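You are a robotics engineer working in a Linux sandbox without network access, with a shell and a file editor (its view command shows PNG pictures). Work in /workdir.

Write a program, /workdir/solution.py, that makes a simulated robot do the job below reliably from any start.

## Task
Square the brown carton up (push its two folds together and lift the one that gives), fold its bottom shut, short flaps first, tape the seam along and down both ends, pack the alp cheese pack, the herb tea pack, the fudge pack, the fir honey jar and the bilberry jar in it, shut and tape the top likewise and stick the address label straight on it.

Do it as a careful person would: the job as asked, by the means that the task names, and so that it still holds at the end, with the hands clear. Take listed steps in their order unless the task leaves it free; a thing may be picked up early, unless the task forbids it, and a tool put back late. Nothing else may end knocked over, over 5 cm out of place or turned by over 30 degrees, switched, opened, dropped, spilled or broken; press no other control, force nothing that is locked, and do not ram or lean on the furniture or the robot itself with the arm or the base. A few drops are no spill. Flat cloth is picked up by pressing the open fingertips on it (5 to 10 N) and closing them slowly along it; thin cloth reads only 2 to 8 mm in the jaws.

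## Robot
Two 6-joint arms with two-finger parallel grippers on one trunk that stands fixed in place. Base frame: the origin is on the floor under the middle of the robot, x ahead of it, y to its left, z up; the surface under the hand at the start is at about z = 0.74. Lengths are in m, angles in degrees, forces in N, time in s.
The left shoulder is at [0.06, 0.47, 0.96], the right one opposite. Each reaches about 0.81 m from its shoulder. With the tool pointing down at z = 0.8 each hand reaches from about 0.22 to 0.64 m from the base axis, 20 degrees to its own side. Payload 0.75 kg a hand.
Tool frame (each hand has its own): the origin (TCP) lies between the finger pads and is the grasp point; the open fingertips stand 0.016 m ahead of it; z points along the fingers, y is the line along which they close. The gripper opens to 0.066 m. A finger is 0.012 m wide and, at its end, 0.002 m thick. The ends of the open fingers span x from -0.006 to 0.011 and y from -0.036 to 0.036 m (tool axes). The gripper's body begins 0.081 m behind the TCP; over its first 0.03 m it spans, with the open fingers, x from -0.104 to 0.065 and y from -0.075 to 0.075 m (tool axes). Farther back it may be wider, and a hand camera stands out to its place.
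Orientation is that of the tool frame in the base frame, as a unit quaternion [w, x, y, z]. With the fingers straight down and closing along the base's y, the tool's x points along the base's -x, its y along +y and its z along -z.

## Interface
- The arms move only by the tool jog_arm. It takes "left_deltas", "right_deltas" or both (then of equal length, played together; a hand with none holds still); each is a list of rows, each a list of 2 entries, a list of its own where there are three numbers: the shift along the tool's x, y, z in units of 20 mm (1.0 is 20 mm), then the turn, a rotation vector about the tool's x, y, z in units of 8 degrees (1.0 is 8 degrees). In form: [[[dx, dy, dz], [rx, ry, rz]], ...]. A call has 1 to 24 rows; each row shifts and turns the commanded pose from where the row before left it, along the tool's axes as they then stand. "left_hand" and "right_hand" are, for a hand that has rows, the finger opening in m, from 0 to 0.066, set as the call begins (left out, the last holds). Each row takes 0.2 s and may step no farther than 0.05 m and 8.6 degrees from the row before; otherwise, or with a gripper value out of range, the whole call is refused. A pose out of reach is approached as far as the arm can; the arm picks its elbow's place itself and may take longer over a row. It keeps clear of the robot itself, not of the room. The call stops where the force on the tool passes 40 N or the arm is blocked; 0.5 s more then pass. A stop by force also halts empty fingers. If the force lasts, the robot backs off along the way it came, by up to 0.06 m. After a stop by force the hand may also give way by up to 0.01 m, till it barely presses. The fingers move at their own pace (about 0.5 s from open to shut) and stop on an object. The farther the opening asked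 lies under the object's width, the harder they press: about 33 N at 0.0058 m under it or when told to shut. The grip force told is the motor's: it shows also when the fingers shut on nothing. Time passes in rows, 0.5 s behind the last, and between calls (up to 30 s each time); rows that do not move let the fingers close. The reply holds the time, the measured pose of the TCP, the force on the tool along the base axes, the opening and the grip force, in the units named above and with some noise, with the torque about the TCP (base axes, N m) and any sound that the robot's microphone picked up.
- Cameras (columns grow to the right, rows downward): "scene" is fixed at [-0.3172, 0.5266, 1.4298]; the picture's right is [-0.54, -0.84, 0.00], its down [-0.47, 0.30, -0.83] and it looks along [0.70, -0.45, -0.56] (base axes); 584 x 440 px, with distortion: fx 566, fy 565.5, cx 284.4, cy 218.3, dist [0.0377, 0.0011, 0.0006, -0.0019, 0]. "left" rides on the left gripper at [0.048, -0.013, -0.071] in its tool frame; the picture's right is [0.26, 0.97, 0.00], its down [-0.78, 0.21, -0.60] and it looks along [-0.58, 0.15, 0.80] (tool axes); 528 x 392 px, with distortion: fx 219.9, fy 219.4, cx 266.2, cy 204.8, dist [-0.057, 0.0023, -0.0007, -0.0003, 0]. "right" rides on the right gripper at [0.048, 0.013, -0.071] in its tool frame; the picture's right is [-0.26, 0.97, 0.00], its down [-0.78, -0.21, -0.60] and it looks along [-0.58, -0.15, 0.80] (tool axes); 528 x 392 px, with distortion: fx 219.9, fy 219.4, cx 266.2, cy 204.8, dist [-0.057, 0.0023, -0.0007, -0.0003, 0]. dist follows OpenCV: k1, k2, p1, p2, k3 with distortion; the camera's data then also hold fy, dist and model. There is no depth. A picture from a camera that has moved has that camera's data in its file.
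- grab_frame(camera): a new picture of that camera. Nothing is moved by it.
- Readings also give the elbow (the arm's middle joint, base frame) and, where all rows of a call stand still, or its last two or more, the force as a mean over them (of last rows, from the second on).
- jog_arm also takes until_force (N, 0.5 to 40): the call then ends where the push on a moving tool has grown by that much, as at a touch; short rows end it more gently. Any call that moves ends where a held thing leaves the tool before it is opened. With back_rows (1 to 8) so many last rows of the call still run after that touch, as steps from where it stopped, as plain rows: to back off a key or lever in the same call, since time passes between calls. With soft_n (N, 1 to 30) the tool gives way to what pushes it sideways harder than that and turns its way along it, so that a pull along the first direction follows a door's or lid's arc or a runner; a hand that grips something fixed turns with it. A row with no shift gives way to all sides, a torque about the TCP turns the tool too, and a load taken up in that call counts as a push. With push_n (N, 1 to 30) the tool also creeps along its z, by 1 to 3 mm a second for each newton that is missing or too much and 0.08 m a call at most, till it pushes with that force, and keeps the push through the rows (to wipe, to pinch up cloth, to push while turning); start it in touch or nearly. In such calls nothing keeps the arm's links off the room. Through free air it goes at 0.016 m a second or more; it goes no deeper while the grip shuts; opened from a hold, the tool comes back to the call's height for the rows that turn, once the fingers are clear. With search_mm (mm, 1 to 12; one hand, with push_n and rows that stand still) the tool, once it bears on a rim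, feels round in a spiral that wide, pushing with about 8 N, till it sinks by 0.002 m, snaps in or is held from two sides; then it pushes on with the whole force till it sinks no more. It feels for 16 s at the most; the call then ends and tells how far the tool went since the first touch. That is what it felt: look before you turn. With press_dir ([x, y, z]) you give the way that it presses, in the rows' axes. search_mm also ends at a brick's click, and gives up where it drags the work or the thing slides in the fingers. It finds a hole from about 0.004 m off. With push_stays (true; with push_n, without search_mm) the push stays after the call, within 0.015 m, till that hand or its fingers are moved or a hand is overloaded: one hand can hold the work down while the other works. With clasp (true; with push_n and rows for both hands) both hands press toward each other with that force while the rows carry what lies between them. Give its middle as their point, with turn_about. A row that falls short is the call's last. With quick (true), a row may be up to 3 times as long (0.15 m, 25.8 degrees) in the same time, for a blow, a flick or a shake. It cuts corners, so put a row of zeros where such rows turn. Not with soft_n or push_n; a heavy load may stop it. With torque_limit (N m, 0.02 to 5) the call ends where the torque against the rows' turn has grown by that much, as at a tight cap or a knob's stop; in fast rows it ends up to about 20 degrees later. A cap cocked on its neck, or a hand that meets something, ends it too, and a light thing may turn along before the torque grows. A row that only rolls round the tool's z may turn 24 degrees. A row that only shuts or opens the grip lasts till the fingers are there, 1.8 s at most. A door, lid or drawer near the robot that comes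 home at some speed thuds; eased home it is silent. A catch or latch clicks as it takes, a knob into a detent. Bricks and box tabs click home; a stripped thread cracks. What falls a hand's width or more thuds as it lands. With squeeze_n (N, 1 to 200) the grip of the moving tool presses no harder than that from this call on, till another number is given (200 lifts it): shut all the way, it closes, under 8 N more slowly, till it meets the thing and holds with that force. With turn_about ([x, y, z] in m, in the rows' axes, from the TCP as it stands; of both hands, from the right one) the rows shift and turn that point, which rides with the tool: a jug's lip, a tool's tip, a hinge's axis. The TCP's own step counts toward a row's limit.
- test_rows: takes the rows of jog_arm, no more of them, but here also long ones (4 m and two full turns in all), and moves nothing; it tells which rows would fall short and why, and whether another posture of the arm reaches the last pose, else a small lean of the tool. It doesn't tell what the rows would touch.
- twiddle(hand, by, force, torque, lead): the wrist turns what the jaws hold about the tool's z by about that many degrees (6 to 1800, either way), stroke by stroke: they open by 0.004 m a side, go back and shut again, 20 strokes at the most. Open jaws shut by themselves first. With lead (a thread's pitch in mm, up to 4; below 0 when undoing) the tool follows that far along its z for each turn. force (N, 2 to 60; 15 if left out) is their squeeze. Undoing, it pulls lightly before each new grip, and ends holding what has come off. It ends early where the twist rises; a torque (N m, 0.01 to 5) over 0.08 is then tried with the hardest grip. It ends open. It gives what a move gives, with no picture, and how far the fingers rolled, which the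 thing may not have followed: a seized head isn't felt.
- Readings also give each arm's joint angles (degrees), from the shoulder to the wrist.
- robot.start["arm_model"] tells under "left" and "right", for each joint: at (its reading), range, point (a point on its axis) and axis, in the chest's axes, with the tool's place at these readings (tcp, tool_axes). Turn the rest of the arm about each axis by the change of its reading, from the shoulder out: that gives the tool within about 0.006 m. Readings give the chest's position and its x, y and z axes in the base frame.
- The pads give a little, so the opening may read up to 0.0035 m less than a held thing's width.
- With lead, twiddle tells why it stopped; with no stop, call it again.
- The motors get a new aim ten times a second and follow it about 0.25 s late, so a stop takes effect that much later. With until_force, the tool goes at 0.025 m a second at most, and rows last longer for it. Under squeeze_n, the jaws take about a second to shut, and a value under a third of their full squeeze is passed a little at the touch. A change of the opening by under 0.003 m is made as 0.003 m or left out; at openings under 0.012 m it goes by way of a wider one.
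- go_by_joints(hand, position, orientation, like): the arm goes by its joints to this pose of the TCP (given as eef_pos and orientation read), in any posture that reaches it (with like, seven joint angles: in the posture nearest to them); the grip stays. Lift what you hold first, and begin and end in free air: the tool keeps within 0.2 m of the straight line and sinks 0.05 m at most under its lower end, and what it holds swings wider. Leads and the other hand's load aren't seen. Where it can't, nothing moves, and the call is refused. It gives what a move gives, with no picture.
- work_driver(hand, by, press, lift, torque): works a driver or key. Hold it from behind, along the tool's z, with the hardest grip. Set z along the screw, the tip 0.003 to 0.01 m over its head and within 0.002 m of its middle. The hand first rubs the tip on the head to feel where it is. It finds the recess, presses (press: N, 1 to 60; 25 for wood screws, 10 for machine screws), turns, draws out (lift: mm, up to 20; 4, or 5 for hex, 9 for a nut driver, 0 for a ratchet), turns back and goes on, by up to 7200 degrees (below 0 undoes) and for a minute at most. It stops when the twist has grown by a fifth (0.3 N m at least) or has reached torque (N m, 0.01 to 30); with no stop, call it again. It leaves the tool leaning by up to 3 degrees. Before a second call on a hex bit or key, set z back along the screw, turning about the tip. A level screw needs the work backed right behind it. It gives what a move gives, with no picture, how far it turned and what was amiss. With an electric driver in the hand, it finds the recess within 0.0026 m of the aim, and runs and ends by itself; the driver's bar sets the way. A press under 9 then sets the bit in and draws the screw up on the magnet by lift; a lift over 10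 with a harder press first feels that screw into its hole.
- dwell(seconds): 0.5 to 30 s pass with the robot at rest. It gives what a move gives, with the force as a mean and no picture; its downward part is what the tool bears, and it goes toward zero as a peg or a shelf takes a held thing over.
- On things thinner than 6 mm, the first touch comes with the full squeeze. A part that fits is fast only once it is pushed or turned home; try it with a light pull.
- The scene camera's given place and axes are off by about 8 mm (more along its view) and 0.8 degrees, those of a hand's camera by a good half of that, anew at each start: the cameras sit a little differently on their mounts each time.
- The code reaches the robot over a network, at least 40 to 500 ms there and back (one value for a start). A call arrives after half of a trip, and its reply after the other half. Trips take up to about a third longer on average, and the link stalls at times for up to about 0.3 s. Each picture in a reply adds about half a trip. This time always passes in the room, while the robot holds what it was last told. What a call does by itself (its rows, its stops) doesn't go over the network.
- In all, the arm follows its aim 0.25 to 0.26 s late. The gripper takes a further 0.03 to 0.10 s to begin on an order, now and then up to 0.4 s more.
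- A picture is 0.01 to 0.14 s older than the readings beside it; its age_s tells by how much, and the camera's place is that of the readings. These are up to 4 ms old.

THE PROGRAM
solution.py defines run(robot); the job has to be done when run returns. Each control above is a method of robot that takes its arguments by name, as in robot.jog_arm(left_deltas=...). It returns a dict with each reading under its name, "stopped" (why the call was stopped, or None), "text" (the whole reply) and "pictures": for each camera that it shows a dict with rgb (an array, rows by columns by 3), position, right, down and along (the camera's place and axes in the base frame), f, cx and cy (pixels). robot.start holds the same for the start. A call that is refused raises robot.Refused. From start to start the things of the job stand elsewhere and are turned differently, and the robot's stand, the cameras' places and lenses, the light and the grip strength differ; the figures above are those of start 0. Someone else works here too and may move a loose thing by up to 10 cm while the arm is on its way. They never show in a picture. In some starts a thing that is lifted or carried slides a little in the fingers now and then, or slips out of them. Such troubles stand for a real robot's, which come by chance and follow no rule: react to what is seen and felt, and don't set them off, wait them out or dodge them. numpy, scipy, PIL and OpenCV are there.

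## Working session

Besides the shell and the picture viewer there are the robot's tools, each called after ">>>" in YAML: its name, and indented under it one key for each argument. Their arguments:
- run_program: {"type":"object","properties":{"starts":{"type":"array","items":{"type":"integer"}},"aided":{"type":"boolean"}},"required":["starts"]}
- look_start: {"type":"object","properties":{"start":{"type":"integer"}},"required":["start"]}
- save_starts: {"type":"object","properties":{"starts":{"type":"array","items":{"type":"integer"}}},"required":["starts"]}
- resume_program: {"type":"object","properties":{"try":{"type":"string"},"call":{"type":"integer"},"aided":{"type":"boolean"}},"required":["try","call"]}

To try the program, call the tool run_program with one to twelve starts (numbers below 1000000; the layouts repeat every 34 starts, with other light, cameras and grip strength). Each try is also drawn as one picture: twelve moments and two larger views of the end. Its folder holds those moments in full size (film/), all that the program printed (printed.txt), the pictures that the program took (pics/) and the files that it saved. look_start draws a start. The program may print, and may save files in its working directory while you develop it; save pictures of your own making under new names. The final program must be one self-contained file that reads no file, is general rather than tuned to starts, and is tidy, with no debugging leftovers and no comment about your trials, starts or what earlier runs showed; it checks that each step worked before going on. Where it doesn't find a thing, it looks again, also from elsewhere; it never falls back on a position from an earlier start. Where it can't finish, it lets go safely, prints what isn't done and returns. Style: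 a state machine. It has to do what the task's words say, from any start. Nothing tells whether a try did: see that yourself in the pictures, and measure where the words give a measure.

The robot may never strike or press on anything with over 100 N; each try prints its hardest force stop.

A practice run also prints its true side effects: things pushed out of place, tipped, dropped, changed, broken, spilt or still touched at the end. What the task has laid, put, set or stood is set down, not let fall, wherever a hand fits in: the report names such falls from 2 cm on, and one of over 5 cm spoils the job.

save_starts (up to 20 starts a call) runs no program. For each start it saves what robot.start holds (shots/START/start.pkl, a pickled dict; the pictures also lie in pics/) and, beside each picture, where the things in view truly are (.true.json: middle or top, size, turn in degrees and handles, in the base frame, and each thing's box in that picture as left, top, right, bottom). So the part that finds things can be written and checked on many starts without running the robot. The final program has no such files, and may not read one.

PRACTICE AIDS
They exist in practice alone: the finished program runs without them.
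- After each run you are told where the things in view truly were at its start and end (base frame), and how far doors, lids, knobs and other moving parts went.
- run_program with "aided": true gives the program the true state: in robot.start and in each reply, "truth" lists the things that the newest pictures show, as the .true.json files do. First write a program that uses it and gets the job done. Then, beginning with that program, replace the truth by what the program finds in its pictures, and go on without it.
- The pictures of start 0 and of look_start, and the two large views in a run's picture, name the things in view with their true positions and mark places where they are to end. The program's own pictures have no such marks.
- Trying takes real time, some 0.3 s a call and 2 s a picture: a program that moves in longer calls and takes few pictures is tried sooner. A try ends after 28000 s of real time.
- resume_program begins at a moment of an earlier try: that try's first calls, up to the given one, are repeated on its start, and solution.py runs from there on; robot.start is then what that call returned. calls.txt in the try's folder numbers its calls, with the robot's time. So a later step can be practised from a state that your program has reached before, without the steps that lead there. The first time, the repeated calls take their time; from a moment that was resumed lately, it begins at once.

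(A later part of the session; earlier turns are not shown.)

```bash
cd /workdir; cat src/p6_shut.py src/p9_job.py
```

```text
# ---------------------------------------------------------------- shutting and taping

FLAP_OPTIONS = list(itertools.product((0, -0.025, 0.025), (-0.1, 0.1, 0.35, 0.65), (-0.2, 0.05, 0.3, 0.55, 0.8), range(0, 360, 45)))
TAPE_COURSE = {"far end": (np.linspace(vec(-END, 0, TOP - 0.016), vec(-END, 0, TOP - 0.036), 4), -X),
               "seam": (np.linspace(vec(-0.108, 0, TOP), vec(0.108, 0, TOP), 19), Z),
               "near end": (np.linspace(vec(END, 0, TOP - 0.016), vec(END, 0, TOP - 0.036), 4), X)}


def fingertip_on(point, normal, axes):
    """The pose in which the shut fingertips just touch a board whose middle plane passes through a point."""
    return at_tip(point + (BOARD / 2 + np.abs(normal @ axes[:, :2]) @ (0.006, 0.002)) * normal, axes)


def long_stages(first, last):
    return [(angle, np.interp(angle, (-40, 0), (0.075, 0.055))) for angle in np.linspace(first - 4, last, 10)]


def flap_dislike(along, out, aside, _):
    return 4 * abs(along) + 0.5 * np.hypot(out, aside)


def gun_arc(place):
    """The hand's way up from the lying tape gun, round its nose while that still rests on the table."""
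    return [shifted(gun_grip(place), ahead * heading(place[2]) + up * Z)
            for ahead, up in ((0, 0), (0.003, 0.03), (0.02, 0.09), (0.05, 0.15), (0.05, 0.25))]


def gun_turns():
    """The poses in which the tape gun is turned before it is tilted. Tipped past upright, it would swing in the jaws."""
    return [pose((0.42, -0.33, 1.06), gun_grip((0, 0, yaw))[:3, :3]) for yaw in (-60, -118)]


def wrist_flex(tilt):
    """How far the roller runs beside where the motors tell, as the loaded wrist gives."""
    return np.interp(tilt, (0, 50, 58, 63), (0.001, 0.004, 0.006, 0.012))


def stripe_contrast(view, frame, points, normal):
    """How much the hue differs from that on either side, at points on a face of the carton. 0 where they don't show."""
    spots = carry(frame, points[:, None] + vec(-0.042, -0.011, 0.011, 0.042)[:, None] * Y)
    pixels, tones = view.pixels(within(view.frame(), spots)), view.tones()
    hues = np.stack([view.sample(tones[..., k], pixels) for k in (0, 1)], -1)
    facing = unit(view.frame()[:3, 3] - spots[:, 1]) @ frame[:3, :3] @ normal > 0.25
    contrast = np.linalg.norm(hues[:, 1:3] - hues[:, ::3].mean(1, keepdims=True), axis=-1).min(1)
    return contrast * facing * (view.sample(view.open, pixels) > 0.9).all(1)


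class Shut(SetUp):
    """The steps that fold the flaps at the carton's upper end and tape them down."""

    swerve = 0.0            # how far beside the seam the roller is aimed, so that it runs on it

    def ways_to_push(self, arm, flap, stages):
        """The ranked ways for a hand to push a flap through stages: its angles, each with the radius that is pushed."""
        def way(*option):
            hands = self.finger_way(arm, flap, stages, *option)
            return [shifted(hands[0], 0.04 * Z)] + hands[::3]

        others = [block for k, block in enumerate(self.carton.panel_blocks[:8]) if k != 4 + flap]
        return self.ranked(arm, way, FLAP_OPTIONS, self.blocks(carton=False) + others, flap_dislike, gap=0)

    def push_flaps(self, flaps, stages, force, hold, chosen=None):
        """Pushes two facing flaps at once, so that the pushes cancel, and holds them while their creases set."""
        body, inward = self.body, np.sign(stages[-1][0] - stages[0][0])

        def away(arm, stage):
            return inward * self.carton.normal(flaps[arm], stage[0])

        chosen = chosen or self.choose_pair(*(self.ways_to_push(arm, flaps[arm], stages) for arm in self.arms), (0, 0),
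                                            lambda left, right: 25 * abs(left[0] - right[0]))
        ways = {arm: self.finger_way(arm, flaps[arm], stages, *option) for arm, option in chosen.items()}
        self.approach({arm: shifted(way[0], 0.015 * away(arm, stages[0])) for arm, way in ways.items()},
                      dict.fromkeys(ways, 0), dict.fromkeys(ways, 0.04 * Z), self.confirm_carton)
        body.move({arm: way[:-2] for arm, way in ways.items()}, step=0.01, rest=0)
        body.move({arm: way[-2:] for arm, way in ways.items()}, step=0.01, rest=hold,
                  push={arm: -force * away(arm, stages[-1]) for arm in ways})
        say('held', true_box(), [((a.where - a.target)[:3, 3] * 1000).round() for a in self.arms])
        body.move({arm: way[-2:3:-1] for arm, way in ways.items()}, step=0.015, rest=0, push=dict.fromkeys(ways, 0 * Z))
        body.move({arm: shifted(arm.target, 0.05 * Z) for arm in ways})

    def finger_way(self, arm, flap, stages, along, out, aside, roll):
        """The shut hand behind a flap at each stage, leaning outward and toward its own shoulder."""
        carton, inward = self.carton, np.sign(stages[-1][0] - stages[0][0])
        outward, crease = carton.outward(flap), carton.outward(flap + 1)
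        lean = out * outward + aside * crease * np.sign(crease @ (arm.shoulder - carton.frame[:3, 3]))
        return [fingertip_on(carton.on_flap(flap, angle, radius, along), inward * carton.normal(flap, angle),
                             axes_from(-Z - lean * np.interp(angle, (90, 140), (1, 0.6)), carton.outward(roll / 90)))
                for angle, radius in stages]

    def fold_short_flaps(self):
        """Folds them in far past level, since they spring back by two fifths. The goods limit that at the top."""
        self.inspect(0.025)
        enough = 62 if self.upright else 83
        for deepest in (134, 140, None) if self.upright else (150, 157, None):
            angles = self.carton.upper[::2]
            if min(angles) >= enough:
                return
            if deepest is None:
                raise Trouble("the short flaps don't stay down")
            stages = [(angle, np.interp(angle, (-20, 10, 90, 115), (0.075, 0.06, 0.06, 0.042)))
                      for angle in np.linspace(min(angles) - 6, deepest, 10)]
            self.push_flaps({self.left: 0, self.right: 2}, stages, 2, 12)
            self.carton.upper[::2], self.carton.shear = 0.59 * deepest, 90
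            self.inspect(flaps=(8, 5, 8, 5), search=np.arange(60, 94, 2))

    def fold_long_flaps(self):
        self.inspect()
        for last in False, False, True:
            angles = self.carton.upper[1::2]
            if min(angles) > 46:
                return
            if last:
                raise Trouble("the long flaps don't stay down")
            self.push_flaps({self.left: 3, self.right: 1}, long_stages(min(angles), 91), 7, 12)
            self.carton.upper[:] = 90, 54, 90, 54
            self.inspect(flaps=(1, 8, 1, 8))

    def hold_gun(self, held):
        """Notes how the tape gun sits in the right hand, or that it has left it."""
        self.held = held
        self.right.hold(*() if held is None else (held, GUN_BALLS, GUN_WEIGHT, 96))
        self.right.push_point = FINGERTIP * Z if held is None else carry(held, ROLLER)

    def lose_gun(self):
        """Notes that the tape gun has slipped out of the hand, to be sought below it."""
        frame = self.right.where @ self.held
        self.gun.place = vec(*frame[:2, 3], azimuth(frame[:3, 0]))
        self.gun_slipped = True
        self.loose.append(self.gun)
        self.hold_gun(None)

    def fetch_gun(self):
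        if self.held is not None:
            return
        self.find_gun()
        if not self.in_reach(self.gun.place):
            self.shift_gun(self.gun_place())
        self.take_gun(180)
        self.loose.remove(self.gun)
        self.hold_gun(gun_in_hand())
        self.body.move({self.right: gun_arc(self.gun.place)[1:]}, step=0.015, rest=5, squeeze_n=14)
        self.body.move({self.right: gun_turns()}, step=0.02, rest=0, squeeze_n=200)

    def return_gun(self):
        if self.held is None:
            return
        if self.upright:
            self.gun.place = self.gun_home
        right, arc = self.right, gun_arc(self.gun.place)
        self.travel({right: gun_turns()[-1]})
        self.body.move({right: [gun_turns()[0], arc[-1]]}, step=0.02, rest=0)
        self.body.move({right: arc[-2::-1]}, step=0.01, rest=3)
        self.hold_gun(None)
        self.loose.append(self.gun)
        self.leave_gun()

    def check_tape(self):
        """Looks along the seam from either end. Tape that is missing or broken is laid afresh."""
        seam = azimuth(self.carton.frame[:3, 0])
        views = self.look(carry(self.carton.frame, 0.03 * Z), 0.36, {self.left: seam - vec(50, 35, 20),
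                                                                      self.right: seam + vec(130, 145, 160)}, elevations=(32, 40))
        self.find_carton(views, 0.015, 6, 1, (1, 8, 1, 8))
        for name, (points, normal) in TAPE_COURSE.items():
            contrast = np.max([stripe_contrast(view, self.carton.frame, points, normal) for view in views], 0)
            say(name, (contrast * 100).round())
            if np.mean(contrast > 0.06) < 0.9:
                raise Trouble(f"there is not enough tape on the {name}", then="place_for_taping")
        return "peel_label" if self.upright else None

    def roller(self, along, up, tilt):
        """The right hand's pose for a stage of the roller."""
        aside = self.swerve - wrist_flex(tilt)
        return self.carton.frame @ shifted(roller_at(along, up, tilt), aside * Y) @ np.linalg.inv(self.held)

    def sight_gun(self):
        """Sees the tape gun and the carton together, so that the roller comes down right on the seam."""
        point, seam = carry(self.carton.frame, (-0.14, 0, 0.08)), azimuth(self.carton.frame[:3, 0])
        views = self.look(point, 0.3, {self.left: seam - vec(90, 75, 60)}, elevations=(40, 50, 60))
        views += self.look(point, 0.3, {self.left: seam - vec(20, 0, -15)}, elevations=(40, 50, 60))[:1]
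        self.find_carton(views, 0.006, 3, 1, (1, 4, 1, 4))

        def held(values):
            return nudge(values[3:]) @ gun_in_hand(values[0], (values[1], 0, values[2]))

        result = fit(views, lambda values: placed(self.right.where @ held(values), GUN), "anything",
                     np.r_[GUN_DROOP, np.zeros(8)], (6, 0.012, 0.006, 0.002, 0.002, 0.002, 1, 1, 1), 0.03,
                     hiders=np.concatenate([self.carton.shape, self.hiders(self.gun)]))
        say('gun', result.values, round(result.support, 2), result.marks, true_gun(self))
        if result.support < 0.15:
            raise Trouble("the tape gun does not show in the hand")
        self.hold_gun(held(result.values))

    def sweep(self, stages):
        """The balls that the right arm fills as the roller goes through some stages."""
        centres, radii = self.right.balls(self.right.joints([self.roller(*stage) for stage in stages])[0])
        return centres.reshape(1, -1, 3), np.tile(radii, len(stages))

    def press_down(self, hands, gap, force, other):
        """The left hand comes down on the carton's top in the easiest of some poses, given in the carton's frame."""
        left, frame = self.left, self.carton.frame
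        goal = frame @ self.choose(left, lambda hand: [shifted(frame @ hand, 0.06 * Z), frame @ hand], zip(hands),
                                   self.blocks(carton=False), gap=gap, other=other)[0]
        self.approach({left: shifted(goal, 0.008 * Z)}, {left: gap}, {left: 0.06 * Z}, step=0.01)
        self.body.move({left: shifted(goal, 0.003 * Z)}, rows=4, rest=2, push={left: -force * Z})

    def lift_left(self):
        left = self.left
        self.body.move({left: shifted(left.where, 0.02 * Z) @ pose(-0.04 * Z)}, step=0.01, push={left: 0 * Z})

    def roll(self, stages, force, step=0.006, rest=1):
        """Leads the roller through stages (along, up, tilt), pushing along and up with the two forces given.

        Tells how far along and up it has got.
        """
        right, axes = self.right, self.carton.frame[:3, :3]
        self.body.move({right: [self.roller(*stage) for stage in stages]}, step=step, turn=3, rest=rest,
                       push={right: axes @ (force[0], 0, force[1])})
        along, aside, up = within(self.carton.frame, carry(right.where, right.push_point))
        self.swerve = np.clip(self.swerve - 0.5 * (aside + wrist_flex(stages[-1][2])), -0.015, 0.015)
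        heard = self.body.reply.get('heard'); self.snap('scene'); say(np.round(stages[-1], 3), true_gun(self), heard or '')
        return along, up - TOP

    def round_edge(self, stages, force, passed):
        """Moves the pressed roller on by small steps till it rolls round an edge."""
        for stage in stages:
            if passed(*self.roll([stage], force, rest=0)):
                return
        raise Trouble("the roller does not get round the carton's edge")

    def tape(self):
        """Holds the long flaps down and draws the tape up the far end, along the seam and down the near end."""
        body, left, right = self.body, self.left, self.right
        wall, top = WALL, ROLLER_RADIUS
        if self.held is None:
            return "fetch_gun"
        self.swerve = 0.0
        self.travel({right: self.roller(-wall - 0.04, -0.02, 0)})
        self.sight_gun()
        if self.taping_costs([self.carton.frame])[0] > 1.2:
            raise Trouble("the carton has got out of the tape gun's reach", then="return_gun")
        self.press_down([at_tip(vec(0.08, 0, TOP), axes_from(-Z - lean * X, Y) @ spin(Z, roll))
                         for lean in (0.55, 0.4) for roll in ROLLS], OPEN, 8, self.sweep([(-0.045, top, 8)]))
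        self.roll([(-wall - 0.012, -LEG - 0.004, -3)], (0, 0), 0.012)
        body.trim(right, tolerance=0.003)
        self.roll([(-wall, -LEG + 0.012, -3)], (6, 0), 0.003, 2)
        pressed, _ = self.roll([(-wall, -0.008, 0)], (6, 0))
        self.round_edge([(-wall + 1.5 * max(up - 0.008, 0), up, 0) for up in np.arange(-0.002, 0.03, 0.0025)], (6, 0),
                        lambda along, _: along > pressed + 0.01)
        self.carton.upper[:] = 90
        self.roll([(-0.075, top, 6)], (0, -8), 0.012)
        self.roll([(-0.04, top, 8)], (0, -8))
        self.lift_left()
        self.press_down([at_tip(vec(0, -0.066, TOP), leaning(lean, toward) @ spin(Z, roll))
                         for lean, toward in ((42, -65), (48, -75)) for roll in ROLLS], 0, 5,
                        self.sweep([(-0.04, top, 8), (0.02, top, 20), (0.07, top, 32)]))
        for along, tilt in (0.02, 20), (0.07, 34):
            self.roll([(along, top, tilt)], (0, -8))
        _, level = self.roll([(0.115, top, 54)], (0, -7))
        self.round_edge([(along, top, 58) for along in np.arange(0.12, 0.165, 0.004)], (0, -6), lambda _, up: up < level - 0.01)
        for up in -0.012, -0.025, -0.04, -LEG:
            self.roll([(wall, up, 63)], (-5, 0), 0.005)
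        self.roll([(wall + 0.012, -LEG, 63)], (0, 0), 0.004, 0)
        self.roll([(wall + 0.03, -0.04, 52), (wall + 0.04, -0.01, 40)], (0, 0), 0.008)
        self.roll([(wall + 0.035, 0.02, 32), (wall + 0.02, 0.05, 25), (wall - 0.01, 0.08, 20)], (0, 0), 0.012)
        self.lift_left()


# ---------------------------------------------------------------- the state machine

# Each state is a method, which may name the state to go on with. Otherwise the next one in this table follows.
STATES = {
    "survey": "find the things on the table",
    "make_room": "make room for squaring",
    "square": "square the carton up",
    "true_up": "make its walls stay square",
    "stand_up": "stand it on end",
    "fold_short_flaps": "fold the short flaps",
    "tuck": "bring a long flap over the short ones",
    "fold_long_flaps": "fold the long flaps",
    "place_for_taping": "place the carton for taping",
    "fetch_gun": "take up the tape gun",
    "tape": "tape the seam",
    "return_gun": "put the tape gun back",
    "check_tape": "check the tape",
    "turn_over": "turn the carton over",
    "align": "place it for packing",
    "splay": "open its top",
    "pick": "take up the goods",
    "put": "pack the goods",
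    "peel_label": "peel the label off",
    "stick_label": "stick the label on",
    "press_label": "press the label down",
    "rest": "take the hands clear",
}
# After trouble a state is tried again, but after these the carton has to be sought first.
RECOVERIES = {"stand_up": "find_fallen", "turn_over": "find_turned"}
TRIES = 4


class Job(Label):
    def __init__(self, robot):
        super().__init__(robot)
        self.state = self.task = "survey"
        self.failures = Counter()

    def step(self):
        """Runs one state. After trouble the hands withdraw, and the robot looks afresh and tries again."""
        order = [*STATES, "done"]
        if self.state in STATES:
            self.task = self.state
        try:
            self.state = getattr(self, self.state)() or order[order.index(self.state) + 1]
        except (Trouble, self.robot.Refused) as trouble:
            print(f"While trying to {STATES[self.task]}: {trouble}.")
            say('TROUBLE', [(f.name, f.lineno) for f in traceback.extract_tb(trouble.__traceback__)][1:4])
            stage = self.state, self.upright, self.packed
            self.failures[stage] += 1
            self.withdraw()
            if self.failures[stage] >= TRIES:
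                self.state = "give_up"
            else:
                self.state = getattr(trouble, "then", None) or RECOVERIES.get(self.state, self.state)

    def withdraw(self):
        """Notes what has left the hands, lets go of all that they aren't meant to hold, and backs them off."""
        body = self.body
        if self.taken and not self.holds_thing():
            self.lose_thing()
        if self.held is not None and not self.holds_gun():
            self.lose_gun()
        for arm in self.arms:
            gaps = {} if len(arm.load) or arm.gap > 0.02 else {arm: min(body.opening(arm) + 0.015, OPEN)}
            for back, up in (0.04, 0.04), (0, 0.05), (0.04, 0), (0, 0):
                goal = shifted(arm.where, up * Z) @ pose(-back * Z)
                with suppress(Trouble, self.robot.Refused):
                    body.move({arm: arm.where}, rows=2, rest=2, push={arm: 0 * Z}, gaps=gaps)
                    body.move({arm: goal}, step=0.012)
                    break

    def rest(self):
        self.travel({arm: RESTING for arm in self.arms}, {arm: OPEN for arm in self.arms if not len(arm.load)})

    def give_up(self):
        """Puts down what the hands hold, takes them clear and tells what is left."""
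        for needed, action in ((self.taken, self.put_back), (self.held is not None, self.return_gun),
                               (self.pinch, self.return_label), (True, self.rest)):
            if needed:
                with suppress(Trouble, self.robot.Refused):
                    action()
        end = "top" if self.upright else "bottom"
        print(f"Giving up at the carton's {end}, with {self.packed} of {len(self.goods)} goods packed. "
              f"Not done: {STATES[self.task]}, and all that follows it.")
        return "done"
```

```bash
cd /workdir; cat src/p7_pack.py src/p8_label.py
```

```text
# ---------------------------------------------------------------- turning over and packing

CLASP = 13
TURNING = vec(0.37, -0.03, 0.97)
FLOOR = -HINGES[0] + BOARD / 2
# Where the goods go: along and across the seam, and their turn. They stand staggered, which leaves room for the fingers.
SLOTS = {"alp cheese pack": (-0.066, -0.024, 0), "herb tea pack": (0.07, -0.031, 90), "fudge pack": (0.006, 0.034, 90),
         "fir honey jar": (-0.062, 0.044, 0), "bilberry jar": (0.07, 0.05, 0)}
TILTS = range(-36, 37, 6)


def clasping(frame, arm, pitch, height, back, swing, roll):
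    """The open hand with one of the carton's upright corners between its fingertips."""
    slant = (52 if arm.name == "left" else 45) + swing
    outward, across = heading(-slant), heading(90 - slant)
    point = vec(END, -SIDE, height) + (back - OPEN / 2 * sin(2 * slant)) * outward + OPEN / 2 * cos(2 * slant) * across
    axes = spin(across, pitch) @ axes_from(-outward, -across) @ spin(Z, roll)
    return frame @ pose(axes=spin(Z, 90 + 90 * arm.mirror)) @ at_tip(point, axes)


def diagonal(frame):
    """The direction from the corner that the right hand clasps to that of the left."""
    return frame[:3, :3] @ unit(vec(END, -SIDE, 0))


def gripping(thing, tilt):
    """The hand across a thing, in that thing's frame."""
    return pose((thing.high[2] - 0.011) * Z, spin(Y, tilt) @ DOWN) @ pose(-0.009 * Z)


def wedge(across, aside, roll):
    """The open hand in the carton's frame, one fingertip on the far short flap, the other finger's back on the near one."""
    axes = axes_from(-Z - 0.58 * X + aside * Y, X - 0.58 * Z)
    return at_tip(vec(-0.051, across, HINGES[0] - 0.005) + OPEN / 2 * axes[:, 1], axes @ spin(Z, roll))


def turns_of(thing):
    """The turns that leave a thing's outline as it is."""
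    return (0, 180) if len(thing.yaws) > 1 else range(0, 360, 15)


class Pack(Shut):
    """The steps from the taped bottom to the filled carton."""

    turned = None           # the carton as it is to stand once it is turned over
    packed = 0              # how many of the goods are in it
    taken = None            # the thing in the left hand
    taken_at = None         # the hand's pose as it took that
    tilt = 0                # how the hand leans over it

    def lead_clasped(self, legs, height):
        """Clasps two corners of the carton, leads it along some legs and lets go.

        Each leg is a list of the carton's frames, each with the share of its full slope that a hand has there.
        """
        body, stages = self.body, [stage for leg in legs for stage in leg]

        def hand(arm, stage, pitch, *option, back=0.0):
            return clasping(stage[0], arm, pitch * stage[1], height, back, *option)

        def ranking(arm):
            return self.ranked(arm, lambda *option: [hand(arm, stages[0], *option, back=0.05)]
                               + [hand(arm, stage, *option) for stage in stages] + [hand(arm, stages[-1], *option, back=0.05)],
                               itertools.product((35, 22, 48), (0, -8, 8), ROLLS),
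                               self.blocks(carton=False), lambda pitch, swing, _: abs(pitch - 35) / 50 + abs(swing) / 20, gap=OPEN)

        def hands(leg, back=0.0):
            return {arm: [hand(arm, stage, *option, back=back) for stage in leg] for arm, option in chosen.items()}

        def squeeze(stage, force):
            return {arm: arm.mirror * force * diagonal(stage[0]) for arm in self.arms}

        chosen = self.choose_pair(*map(ranking, self.arms), (OPEN, OPEN), lambda left, right: abs(left[0] - right[0]) / 50)
        starts = {arm: way[0] for arm, way in hands(stages[:1], 0.02).items()}
        self.approach(starts, dict.fromkeys(starts, OPEN), {arm: -0.04 * start[:3, 2] for arm, start in starts.items()},
                      self.confirm_carton)
        body.move(hands(stages[:1]), rows=8, rest=2, push=squeeze(stages[0], CLASP))
        for leg in legs:
            slack = sum((arm.where - arm.target)[:3, 3] @ unit(arm.push) for arm in self.arms)
            say('slack', round(slack, 4), true_box())
            if slack > 0.014:
                raise Trouble("the carton is not between the hands")
            body.move(hands(leg), step=0.015, turn=5, push=squeeze(leg[-1], CLASP))
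        body.move(hands(stages[-1:], 0.005), rows=6, push=squeeze(stages[-1], 0))
        body.move(hands(stages[-1:], 0.05), step=0.015)

    def place_for_taping(self):
        """Slides the carton back to its place, should it have got out of the tape gun's reach."""
        self.inspect(0.02, (1, 6, 1, 6))
        start, goal = self.carton.frame, self.work_place()
        now, there = self.taping_costs([start, goal])
        say('taping costs', round(now, 2), round(there, 2))
        if now < max(0.7, there + 0.25):
            return
        frames = between(shifted(start, 0.004 * Z), shifted(goal, 0.004 * Z), np.linspace(0, 1, 5))
        self.lead_clasped([[(start, -1)] + [(frame, -1) for frame in frames] + [(shifted(goal, -0.003 * Z), -1)]], 0.015)
        self.carton.frame = goal
        self.inspect(0.02, (1, 6, 1, 6))

    def turning_place(self):
        """A point on the table round which the carton can turn without meeting anything."""
        points = vec(*itertools.product(np.arange(35, 45) / 100, np.arange(-10, 9) / 100, [TABLE + 0.005]))
        clear = np.min([block.distance(points) for block in self.blocks(carton=False)], 0) - np.hypot(END, SIDE)
        return points[np.argmin(np.linalg.norm(points[:, :2] - (0.37, -0.02), axis=1) + 3 * np.maximum(0.025 - clear, 0)
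                                + 9 * np.maximum(self.edge + 0.08 - points[:, 0], 0)), :2]

    def turn_over(self):
        """Lifts the carton by two opposite corners and turns it about the line between them."""
        self.inspect(0.02, 2)
        start, end = self.carton.frame, vec(*self.turning_place(), TABLE + SITTING)
        middle, yaw = TURNING + (end - TURNING) * (0.6, 0.6, 0), 90 - azimuth(diagonal(start))
        rising = [(pose(start[:3, 3] + (middle - start[:3, 3]) * (k * k, k * k, k), spin(Z, yaw * k * k) @ start[:3, :3]), k / 2 - 1)
                  for k in np.linspace(0, 1, 5)]
        turning = [(pose(middle, spin(Y, angle) @ rising[-1][0][:3, :3]), -cos(angle) / 2) for angle in range(15, 181, 15)]
        axes = turning[-1][0][:3, :3]
        sinking = [(pose(end + (middle - end) * (k * k, k * k, k) - 0.002 * Z, axes), 1 - k / 2) for k in (0.7, 0.4, 0.1, 0)]
        self.turned = Carton(pose(end, axes @ spin(X, 180)), lower=np.full(4, 90.0))
        self.lead_clasped([rising[:2], rising[2:], turning, sinking], -0.02)
        self.carton = self.turned
        self.inspect(0.02)
        self.upright, self.turned = True, None

    def find_turned(self):
        """After a mishap, finds out which way up the carton stands, and names the state to go on with."""
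        centre = self.carton.frame[:2, 3]
        guesses = [("turn_over", Carton(on_table(*centre, yaw) @ pose(STANDING * Z), upper=np.full(4, 90.0))) for yaw in (90, 150)]
        guesses += [("align", self.turned)] if self.turned else []
        state, self.carton = self.likeliest(guesses)
        self.upright = state == "align"
        return state

    def align(self):
        """Draws the open carton round by a flap, to where it is to be packed and taped."""
        for _ in range(3):
            self.inspect(0.02)
            start, goal = self.carton.frame, self.work_place()
            if np.linalg.norm((start - goal)[:2, 3]) < 0.012 and abs(turn_between(start, goal)[2]) < 5:
                return
            turned = pose(start[:3, 3] + 0.3 * (goal - start)[:3, 3], goal[:3, :3])
            self.carry_carton([start, *between(shifted(start, 0.002 * Z), shifted(turned, 0.002 * Z), np.linspace(0, 1, 6)), goal, goal])
            self.carton.frame = goal
        raise Trouble("the carton does not stay where it is put")

    def splay(self):
        """Bends the top flaps outward, out of the hand's way."""
        for first, flaps in (1, {self.left: 3, self.right: 1}), (0, {self.left: 0, self.right: 2}):
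            angles = self.carton.upper[first::2]
            if max(angles) > -30:
                self.push_flaps(flaps, [(angle, 0.068) for angle in np.linspace(max(angles) + 4, -88, 10)], 1, 10)
                self.carton.upper[first::2] = -50
        self.inspect(flaps=10)
        if max(self.carton.upper) > -30:
            raise Trouble("a flap still stands in the way")

    def slot(self, thing, turn=0, skew=0):
        """The frame in which a thing is let go in the carton. It may be skewed, to stand on one edge."""
        along, across, yaw = SLOTS[thing.name]
        rest = pose((along, across, FLOOR + 0.02 + thing.high[1] * abs(sin(skew))), spin(Z, yaw + turn) @ spin(X, skew))
        return self.carton.frame @ rest @ pose(-0.02 * Z)

    def ways_in(self, thing, tilt):
        """The ranked ways to put a thing into its slot. The flaps give way, so they count as splayed farther."""
        def way(turn, skew):
            return [shifted(self.slot(thing, turn, skew) @ gripping(thing, tilt), up * Z) for up in (0.125, 0.05, 0.004)]

        blocks = replace(self.carton, upper=self.carton.upper - 15).panel_blocks[:8]
        blocks += [Block.spanning(other.low, other.high, self.slot(other)) for other in self.goods[:self.packed]]
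        return self.ranked(self.left, way, itertools.product(turns_of(thing), (0, -6, 6, -12, 12)), blocks,
                           lambda _, skew: abs(skew) / 30, gap=2 * thing.high[1] + 0.008, touching=self.taken is thing)

    def pick(self):
        """Takes up the next of the goods, at a tilt that also suits its slot."""
        body, left = self.body, self.left
        if self.taken:
            return
        thing = self.goods[self.packed]
        self.find_thing(thing, arm=left)

        def putting_cost(tilt):
            try:
                return self.ways_in(thing, tilt)[0][0]
            except Trouble:
                return np.inf

        def way(turn, tilt):
            return [shifted(thing.frame @ pose(axes=spin(Z, turn)) @ gripping(thing, tilt), up * Z) for up in (0.06, 0)]

        costs = {tilt: putting_cost(tilt) for tilt in TILTS}
        blocks = self.blocks(thing, carton=False) + replace(self.carton, upper=self.carton.upper - 15).blocks
        turn, self.tilt = self.choose(left, way, itertools.product(turns_of(thing), TILTS), blocks,
                                      lambda _, tilt: costs[tilt] + abs(tilt) / 100, gap=OPEN, touching=False)
        say(thing.name, turn, self.tilt, round(costs[self.tilt], 2))
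        above, goal = way(turn, self.tilt)
        self.approach({left: goal}, {left: OPEN}, {left: 0.06 * Z}, lambda: self.confirm_thing(thing), 0.012)
        body.grip(left, 0, squeeze_n=thing.squeeze)
        body.stay(left, rows=3)
        self.taken_at = goal
        self.hold_thing(thing)
        self.check_grip()
        body.move({left: shifted(above, 0.02 * Z)}, step=0.012)

    def hold_thing(self, thing):
        """Notes that the left hand holds a thing, or nothing any more."""
        self.taken = thing
        if thing is None:
            return self.left.hold()
        held, reach = np.linalg.inv(gripping(thing, self.tilt)), thing.high[0] - thing.high[1]
        self.left.hold(held, vec(*[(x, 0, thing.high[2] / 2, 0.031) for x in (-reach, 0, reach)]), 1.5, 40)
        self.loose.remove(thing)

    def holds_thing(self):
        return abs(self.body.opening(self.left) - 2 * self.taken.high[1] + 0.001) < 0.005

    def check_grip(self):
        if not self.holds_thing():
            raise Trouble(f"the {self.taken.name} is not in the hand")

    def lose_thing(self):
        """Notes that the thing has slipped out of the hand, to be sought below it."""
        self.taken.place[:2] = self.left.tip[:2]
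        self.loose.append(self.taken)
        self.hold_thing(None)

    def put(self):
        """Sets the thing in the left hand down in its slot."""
        body, left, thing = self.body, self.left, self.taken
        if thing is None:
            return self.after_packing()
        self.check_grip()
        self.inspect(flaps=3)
        goal = shifted(self.slot(thing, *self.ways_in(thing, self.tilt)[0][1]) @ gripping(thing, self.tilt), 0.004 * Z)
        self.approach({left: shifted(goal, 0.062 * Z)}, {}, {left: 0.06 * Z}, self.confirm_carton)
        self.check_grip()
        body.trim(left)
        body.move({left: goal}, step=0.008, rest=2)
        say('lag', ((left.where - left.target)[:3, 3] * 1000).round(), body.force(left))
        if (left.where - left.target)[2, 3] > 0.009:
            raise Trouble(f"the {thing.name} does not go down into its slot")
        self.check_grip()
        body.grip(left, 2 * thing.high[1] + 0.008, squeeze_n=200)
        self.hold_thing(None)
        self.packed += 1
        body.move({left: shifted(left.target, 0.11 * Z)}, step=0.015)
        say('put', thing.name, true_thing(self, thing))
        return self.after_packing()

    def put_back(self):
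        """Sets the thing in the left hand down where it was taken from."""
        self.approach({self.left: shifted(self.taken_at, 0.003 * Z)}, {}, {self.left: 0.06 * Z}, step=0.008)
        self.body.grip(self.left, OPEN)
        self.loose.append(self.taken)
        self.hold_thing(None)
        self.body.move({self.left: shifted(self.taken_at, 0.08 * Z)})

    def after_packing(self):
        return "pick" if self.packed < len(self.goods) else "fold_short_flaps"

    def tuck(self):
        """Holds both short flaps down with the open left hand while the right one brings a long flap over them."""
        body, left, right = self.body, self.left, self.right
        self.inspect(flaps=10)
        if max(self.carton.upper[1::2]) > 35 or min(self.carton.upper[::2]) >= 83:
            return
        frame, stages = self.carton.frame, long_stages(self.carton.upper[1], 84)

        def way(*option):
            return [shifted(frame @ wedge(*option), up * Z) for up in (0.07, 0, 0, 0, 0)]

        blocks = self.blocks(carton=False) + [replace(self.carton, upper=self.carton.upper - 15).panel_blocks[k] for k in (0, 3, 7)]
        wedges = self.ranked(left, way, itertools.product((-0.033, -0.024), (0.2, 0.35), ROLLS), blocks, gap=OPEN)
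        chosen = self.choose_pair(wedges, self.ways_to_push(right, 1, stages), (OPEN, 0))
        self.approach({left: way(*chosen[left])[1]}, {left: OPEN}, {left: 0.07 * Z}, self.confirm_carton, 0.008)
        body.stay(left, rows=2, push={left: -3 * Z})
        say('wedge', self.snap('scene') and true_box())
        self.carton.upper[::2] = 95
        self.push_flaps({right: 1}, stages, 2, 10, {right: chosen[right]})
        body.move({left: shifted(left.target, 0.08 * Z)}, step=0.012, push={left: 0 * Z})
        self.carton.upper[:3] = 87, 48, 87
        return "tuck"


# ---------------------------------------------------------------- labelling

PINCH = vec(-0.046, 0.019, 0)       # where the label is taken, near the corner that stands out from the feeder
LABEL_PLACE = pose((0, 0.04, TOP))
LABEL_BALLS = vec(*itertools.product((-0.03, 0.03), (-0.015, 0.015), (-0.01,), (0.04,)))


def pinching(yaw, pitch, roll):
    """The right hand at the label's corner, in the label's frame."""
    return at_tip(PINCH, spin(Z, yaw) @ spin(Y, pitch) @ axes_from(X, Z) @ spin(Z, roll))


class Label(Pack):
    """The steps that bring the address label from its feeder onto the carton."""

    pinch = None            # the hand's yaw, pitch and roll on the label, while it holds that
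    pinched_at = None       # the hand's pose as it took it

    def peel_label(self):
        body, right, label = self.body, self.right, self.label
        self.find_thing(label, arm=right)
        frame = label.frame @ pose(FEEDER * Z)

        def way(*option):
            grip = frame @ pinching(*option)
            return [shifted(grip, -0.035 * heading(label.place[2] + option[0])), grip] + [
                shifted(grip, frame[:3, :3] @ (ahead, 0, up))
                for ahead, up in ((0, 0.01), (0.003, 0.025), (0.01, 0.045), (0.025, 0.07), (0.04, 0.1), (0.04, 0.16))]

        def dislike(yaw, pitch, roll):
            laying = self.carton.frame @ LABEL_PLACE @ pinching(yaw, pitch - 15, roll)
            return abs(yaw + 65) / 40 + (pitch - 35) / 20 + 9 * (right.joints(laying)[1] < 5)

        pinch = self.choose(right, way, itertools.product((-65, -50, -80, -35), (35, 45), ROLLS), self.blocks(label), dislike, gap=0.03)
        say('pinch', pinch)
        poses = way(*pinch)
        self.approach({right: poses[0]}, {right: 0.03}, {right: 0.06 * Z}, lambda: self.confirm_thing(label))
        body.trim(right)
        body.move({right: poses[1]}, step=0.008)
        body.grip(right, 0)
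        body.move({right: poses[2:]}, step=0.008)
        self.pinch, self.pinched_at = pinch, poses[1]
        right.hold(np.linalg.inv(pinching(*pinch)), LABEL_BALLS, 0, 60)

    def release_label(self):
        self.pinch = None
        self.right.hold()

    def return_label(self):
        """Lays the label back on its feeder."""
        self.approach({self.right: shifted(self.pinched_at, 0.005 * Z)}, {}, {self.right: 0.1 * Z}, step=0.008)
        self.body.grip(self.right, 0.012)
        self.release_label()
        self.body.move({self.right: self.right.target @ pose(-0.08 * Z)}, step=0.008)

    def sight_label(self, grip):
        """Sees the label hang from the right hand over the carton. Tells how it has slid in the fingers."""
        frame = self.right.where @ np.linalg.inv(grip)
        views = self.look(frame[:3, 3] - 0.05 * Z, 0.25, {self.left: range(90, 181, 15)}, elevations=(50, 65))

        def slid(x, y, twist, *droop):
            return pose(PINCH + (x, y, 0), rotation(droop) @ spin(Z, twist)) @ pose(-PINCH)

        sag = 32 * heading(self.pinch[0] + 98)
        result = max((fit(views, lambda values: placed(frame @ slid(*values), LABEL), "white", np.r_[0, 0, twist, sag],
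                          (0.005, 0.005, 8, 10, 10, 1e-3), 0.02, 0.005) for twist in (0, -18, 18)),
                     key=lambda result: result.support)
        say('hanging', result.values, round(result.support, 2), true_label(self))
        if result.support < 0.25:
            self.release_label()
            raise Trouble("the label is not in the hand", then="peel_label")
        return slid(*result.values[:3], 0, 0, 0)

    def stick_label(self):
        """Lays the label on, and holds it down with the left hand while the right one draws out from under it."""
        body, right = self.body, self.right
        if self.pinch is None:
            return
        self.inspect(0.02, 1)
        yaw, pitch, roll = self.pinch
        frame, grip = self.carton.frame @ LABEL_PLACE, pinching(yaw, pitch - 15, roll)
        self.travel({right: shifted(frame @ grip, 0.1 * Z)})
        hand = frame @ np.linalg.inv(self.sight_label(grip)) @ grip
        self.confirm_carton()
        body.move({right: shifted(hand, 0.06 * Z)})
        body.trim(right)
        body.move({right: shifted(hand, 0.006 * Z)}, step=0.006)
        self.release_label()
        self.press_down([LABEL_PLACE @ at_tip(0.035 * X, leaning(lean, toward) @ spin(Z, roll))
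                         for lean in (35, 25) for toward in (-60, -30) for roll in ROLLS], 0, 5, right.balls(right.aim))
        body.grip(right, 0.012)
        back = -heading(azimuth(hand[:3, 2]))
        body.move({right: [shifted(hand, 0.008 * Z + 0.015 * back), shifted(hand, 0.008 * Z + 0.06 * back),
                           shifted(hand, 0.05 * Z + 0.1 * back)]}, step=0.006)
        self.lift_left()

    def find_label(self):
        """Where the label lies on the carton: how far along and across the seam, and its turn."""
        views = self.inspect(0.02, 1)

        def lying_on_top(values):
            return placed(self.carton.frame @ pose((*values[:2], TOP), spin(Z, values[2])), LABEL)

        result = fit(views, lying_on_top, "white", (*LABEL_PLACE[:2, 3], 0), (0.02, 0.02, 12), 0.03, 0.005)
        say('label', result.values, round(result.support, 2), true_label(self))
        if result.support < 0.25:
            raise Trouble("the label does not show on the carton", then="peel_label")
        return result.values

    def press_label(self):
        """Dabs the label down all over, since a rub would drag the carton along, and checks how it lies."""
        body, right = self.body, self.right
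        along, across, turn = self.find_label()
        frame = self.carton.frame @ pose((along, across, TOP), spin(Z, turn))
        self.travel({self.left: RESTING})

        def way(lean, roll):
            return [frame @ at_tip(x * X, spin(Y, lean) @ DOWN @ spin(Z, roll)) for x in (0, 0.023, 0.046, -0.023, -0.046)]

        dabs = way(*self.choose(right, way, itertools.product((0, 15, 30), ROLLS), self.blocks(carton=False), gap=0.05))
        self.approach({right: shifted(dabs[0], 0.012 * Z)}, {right: 0.015}, {right: 0.05 * Z}, self.confirm_carton)
        for gap in 0.015, 0.052:
            body.grip(right, gap)
            for dab in dabs:
                body.move({right: [shifted(dab, 0.012 * Z), shifted(dab, 0.002 * Z)]}, step=0.012, rest=0)
                body.stay(right, rows=2, rest=2, push={right: -4 * Z})
                body.move({right: shifted(dab, 0.012 * Z)}, rows=2, rest=0, push={right: 0 * Z})
        body.move({right: shifted(right.target, 0.06 * Z)})
        turn = self.find_label()[2]
        if abs(turn) > 8:
            print(f"Not done: the label is on, but askew by {abs(turn):.0f} degrees.")
```

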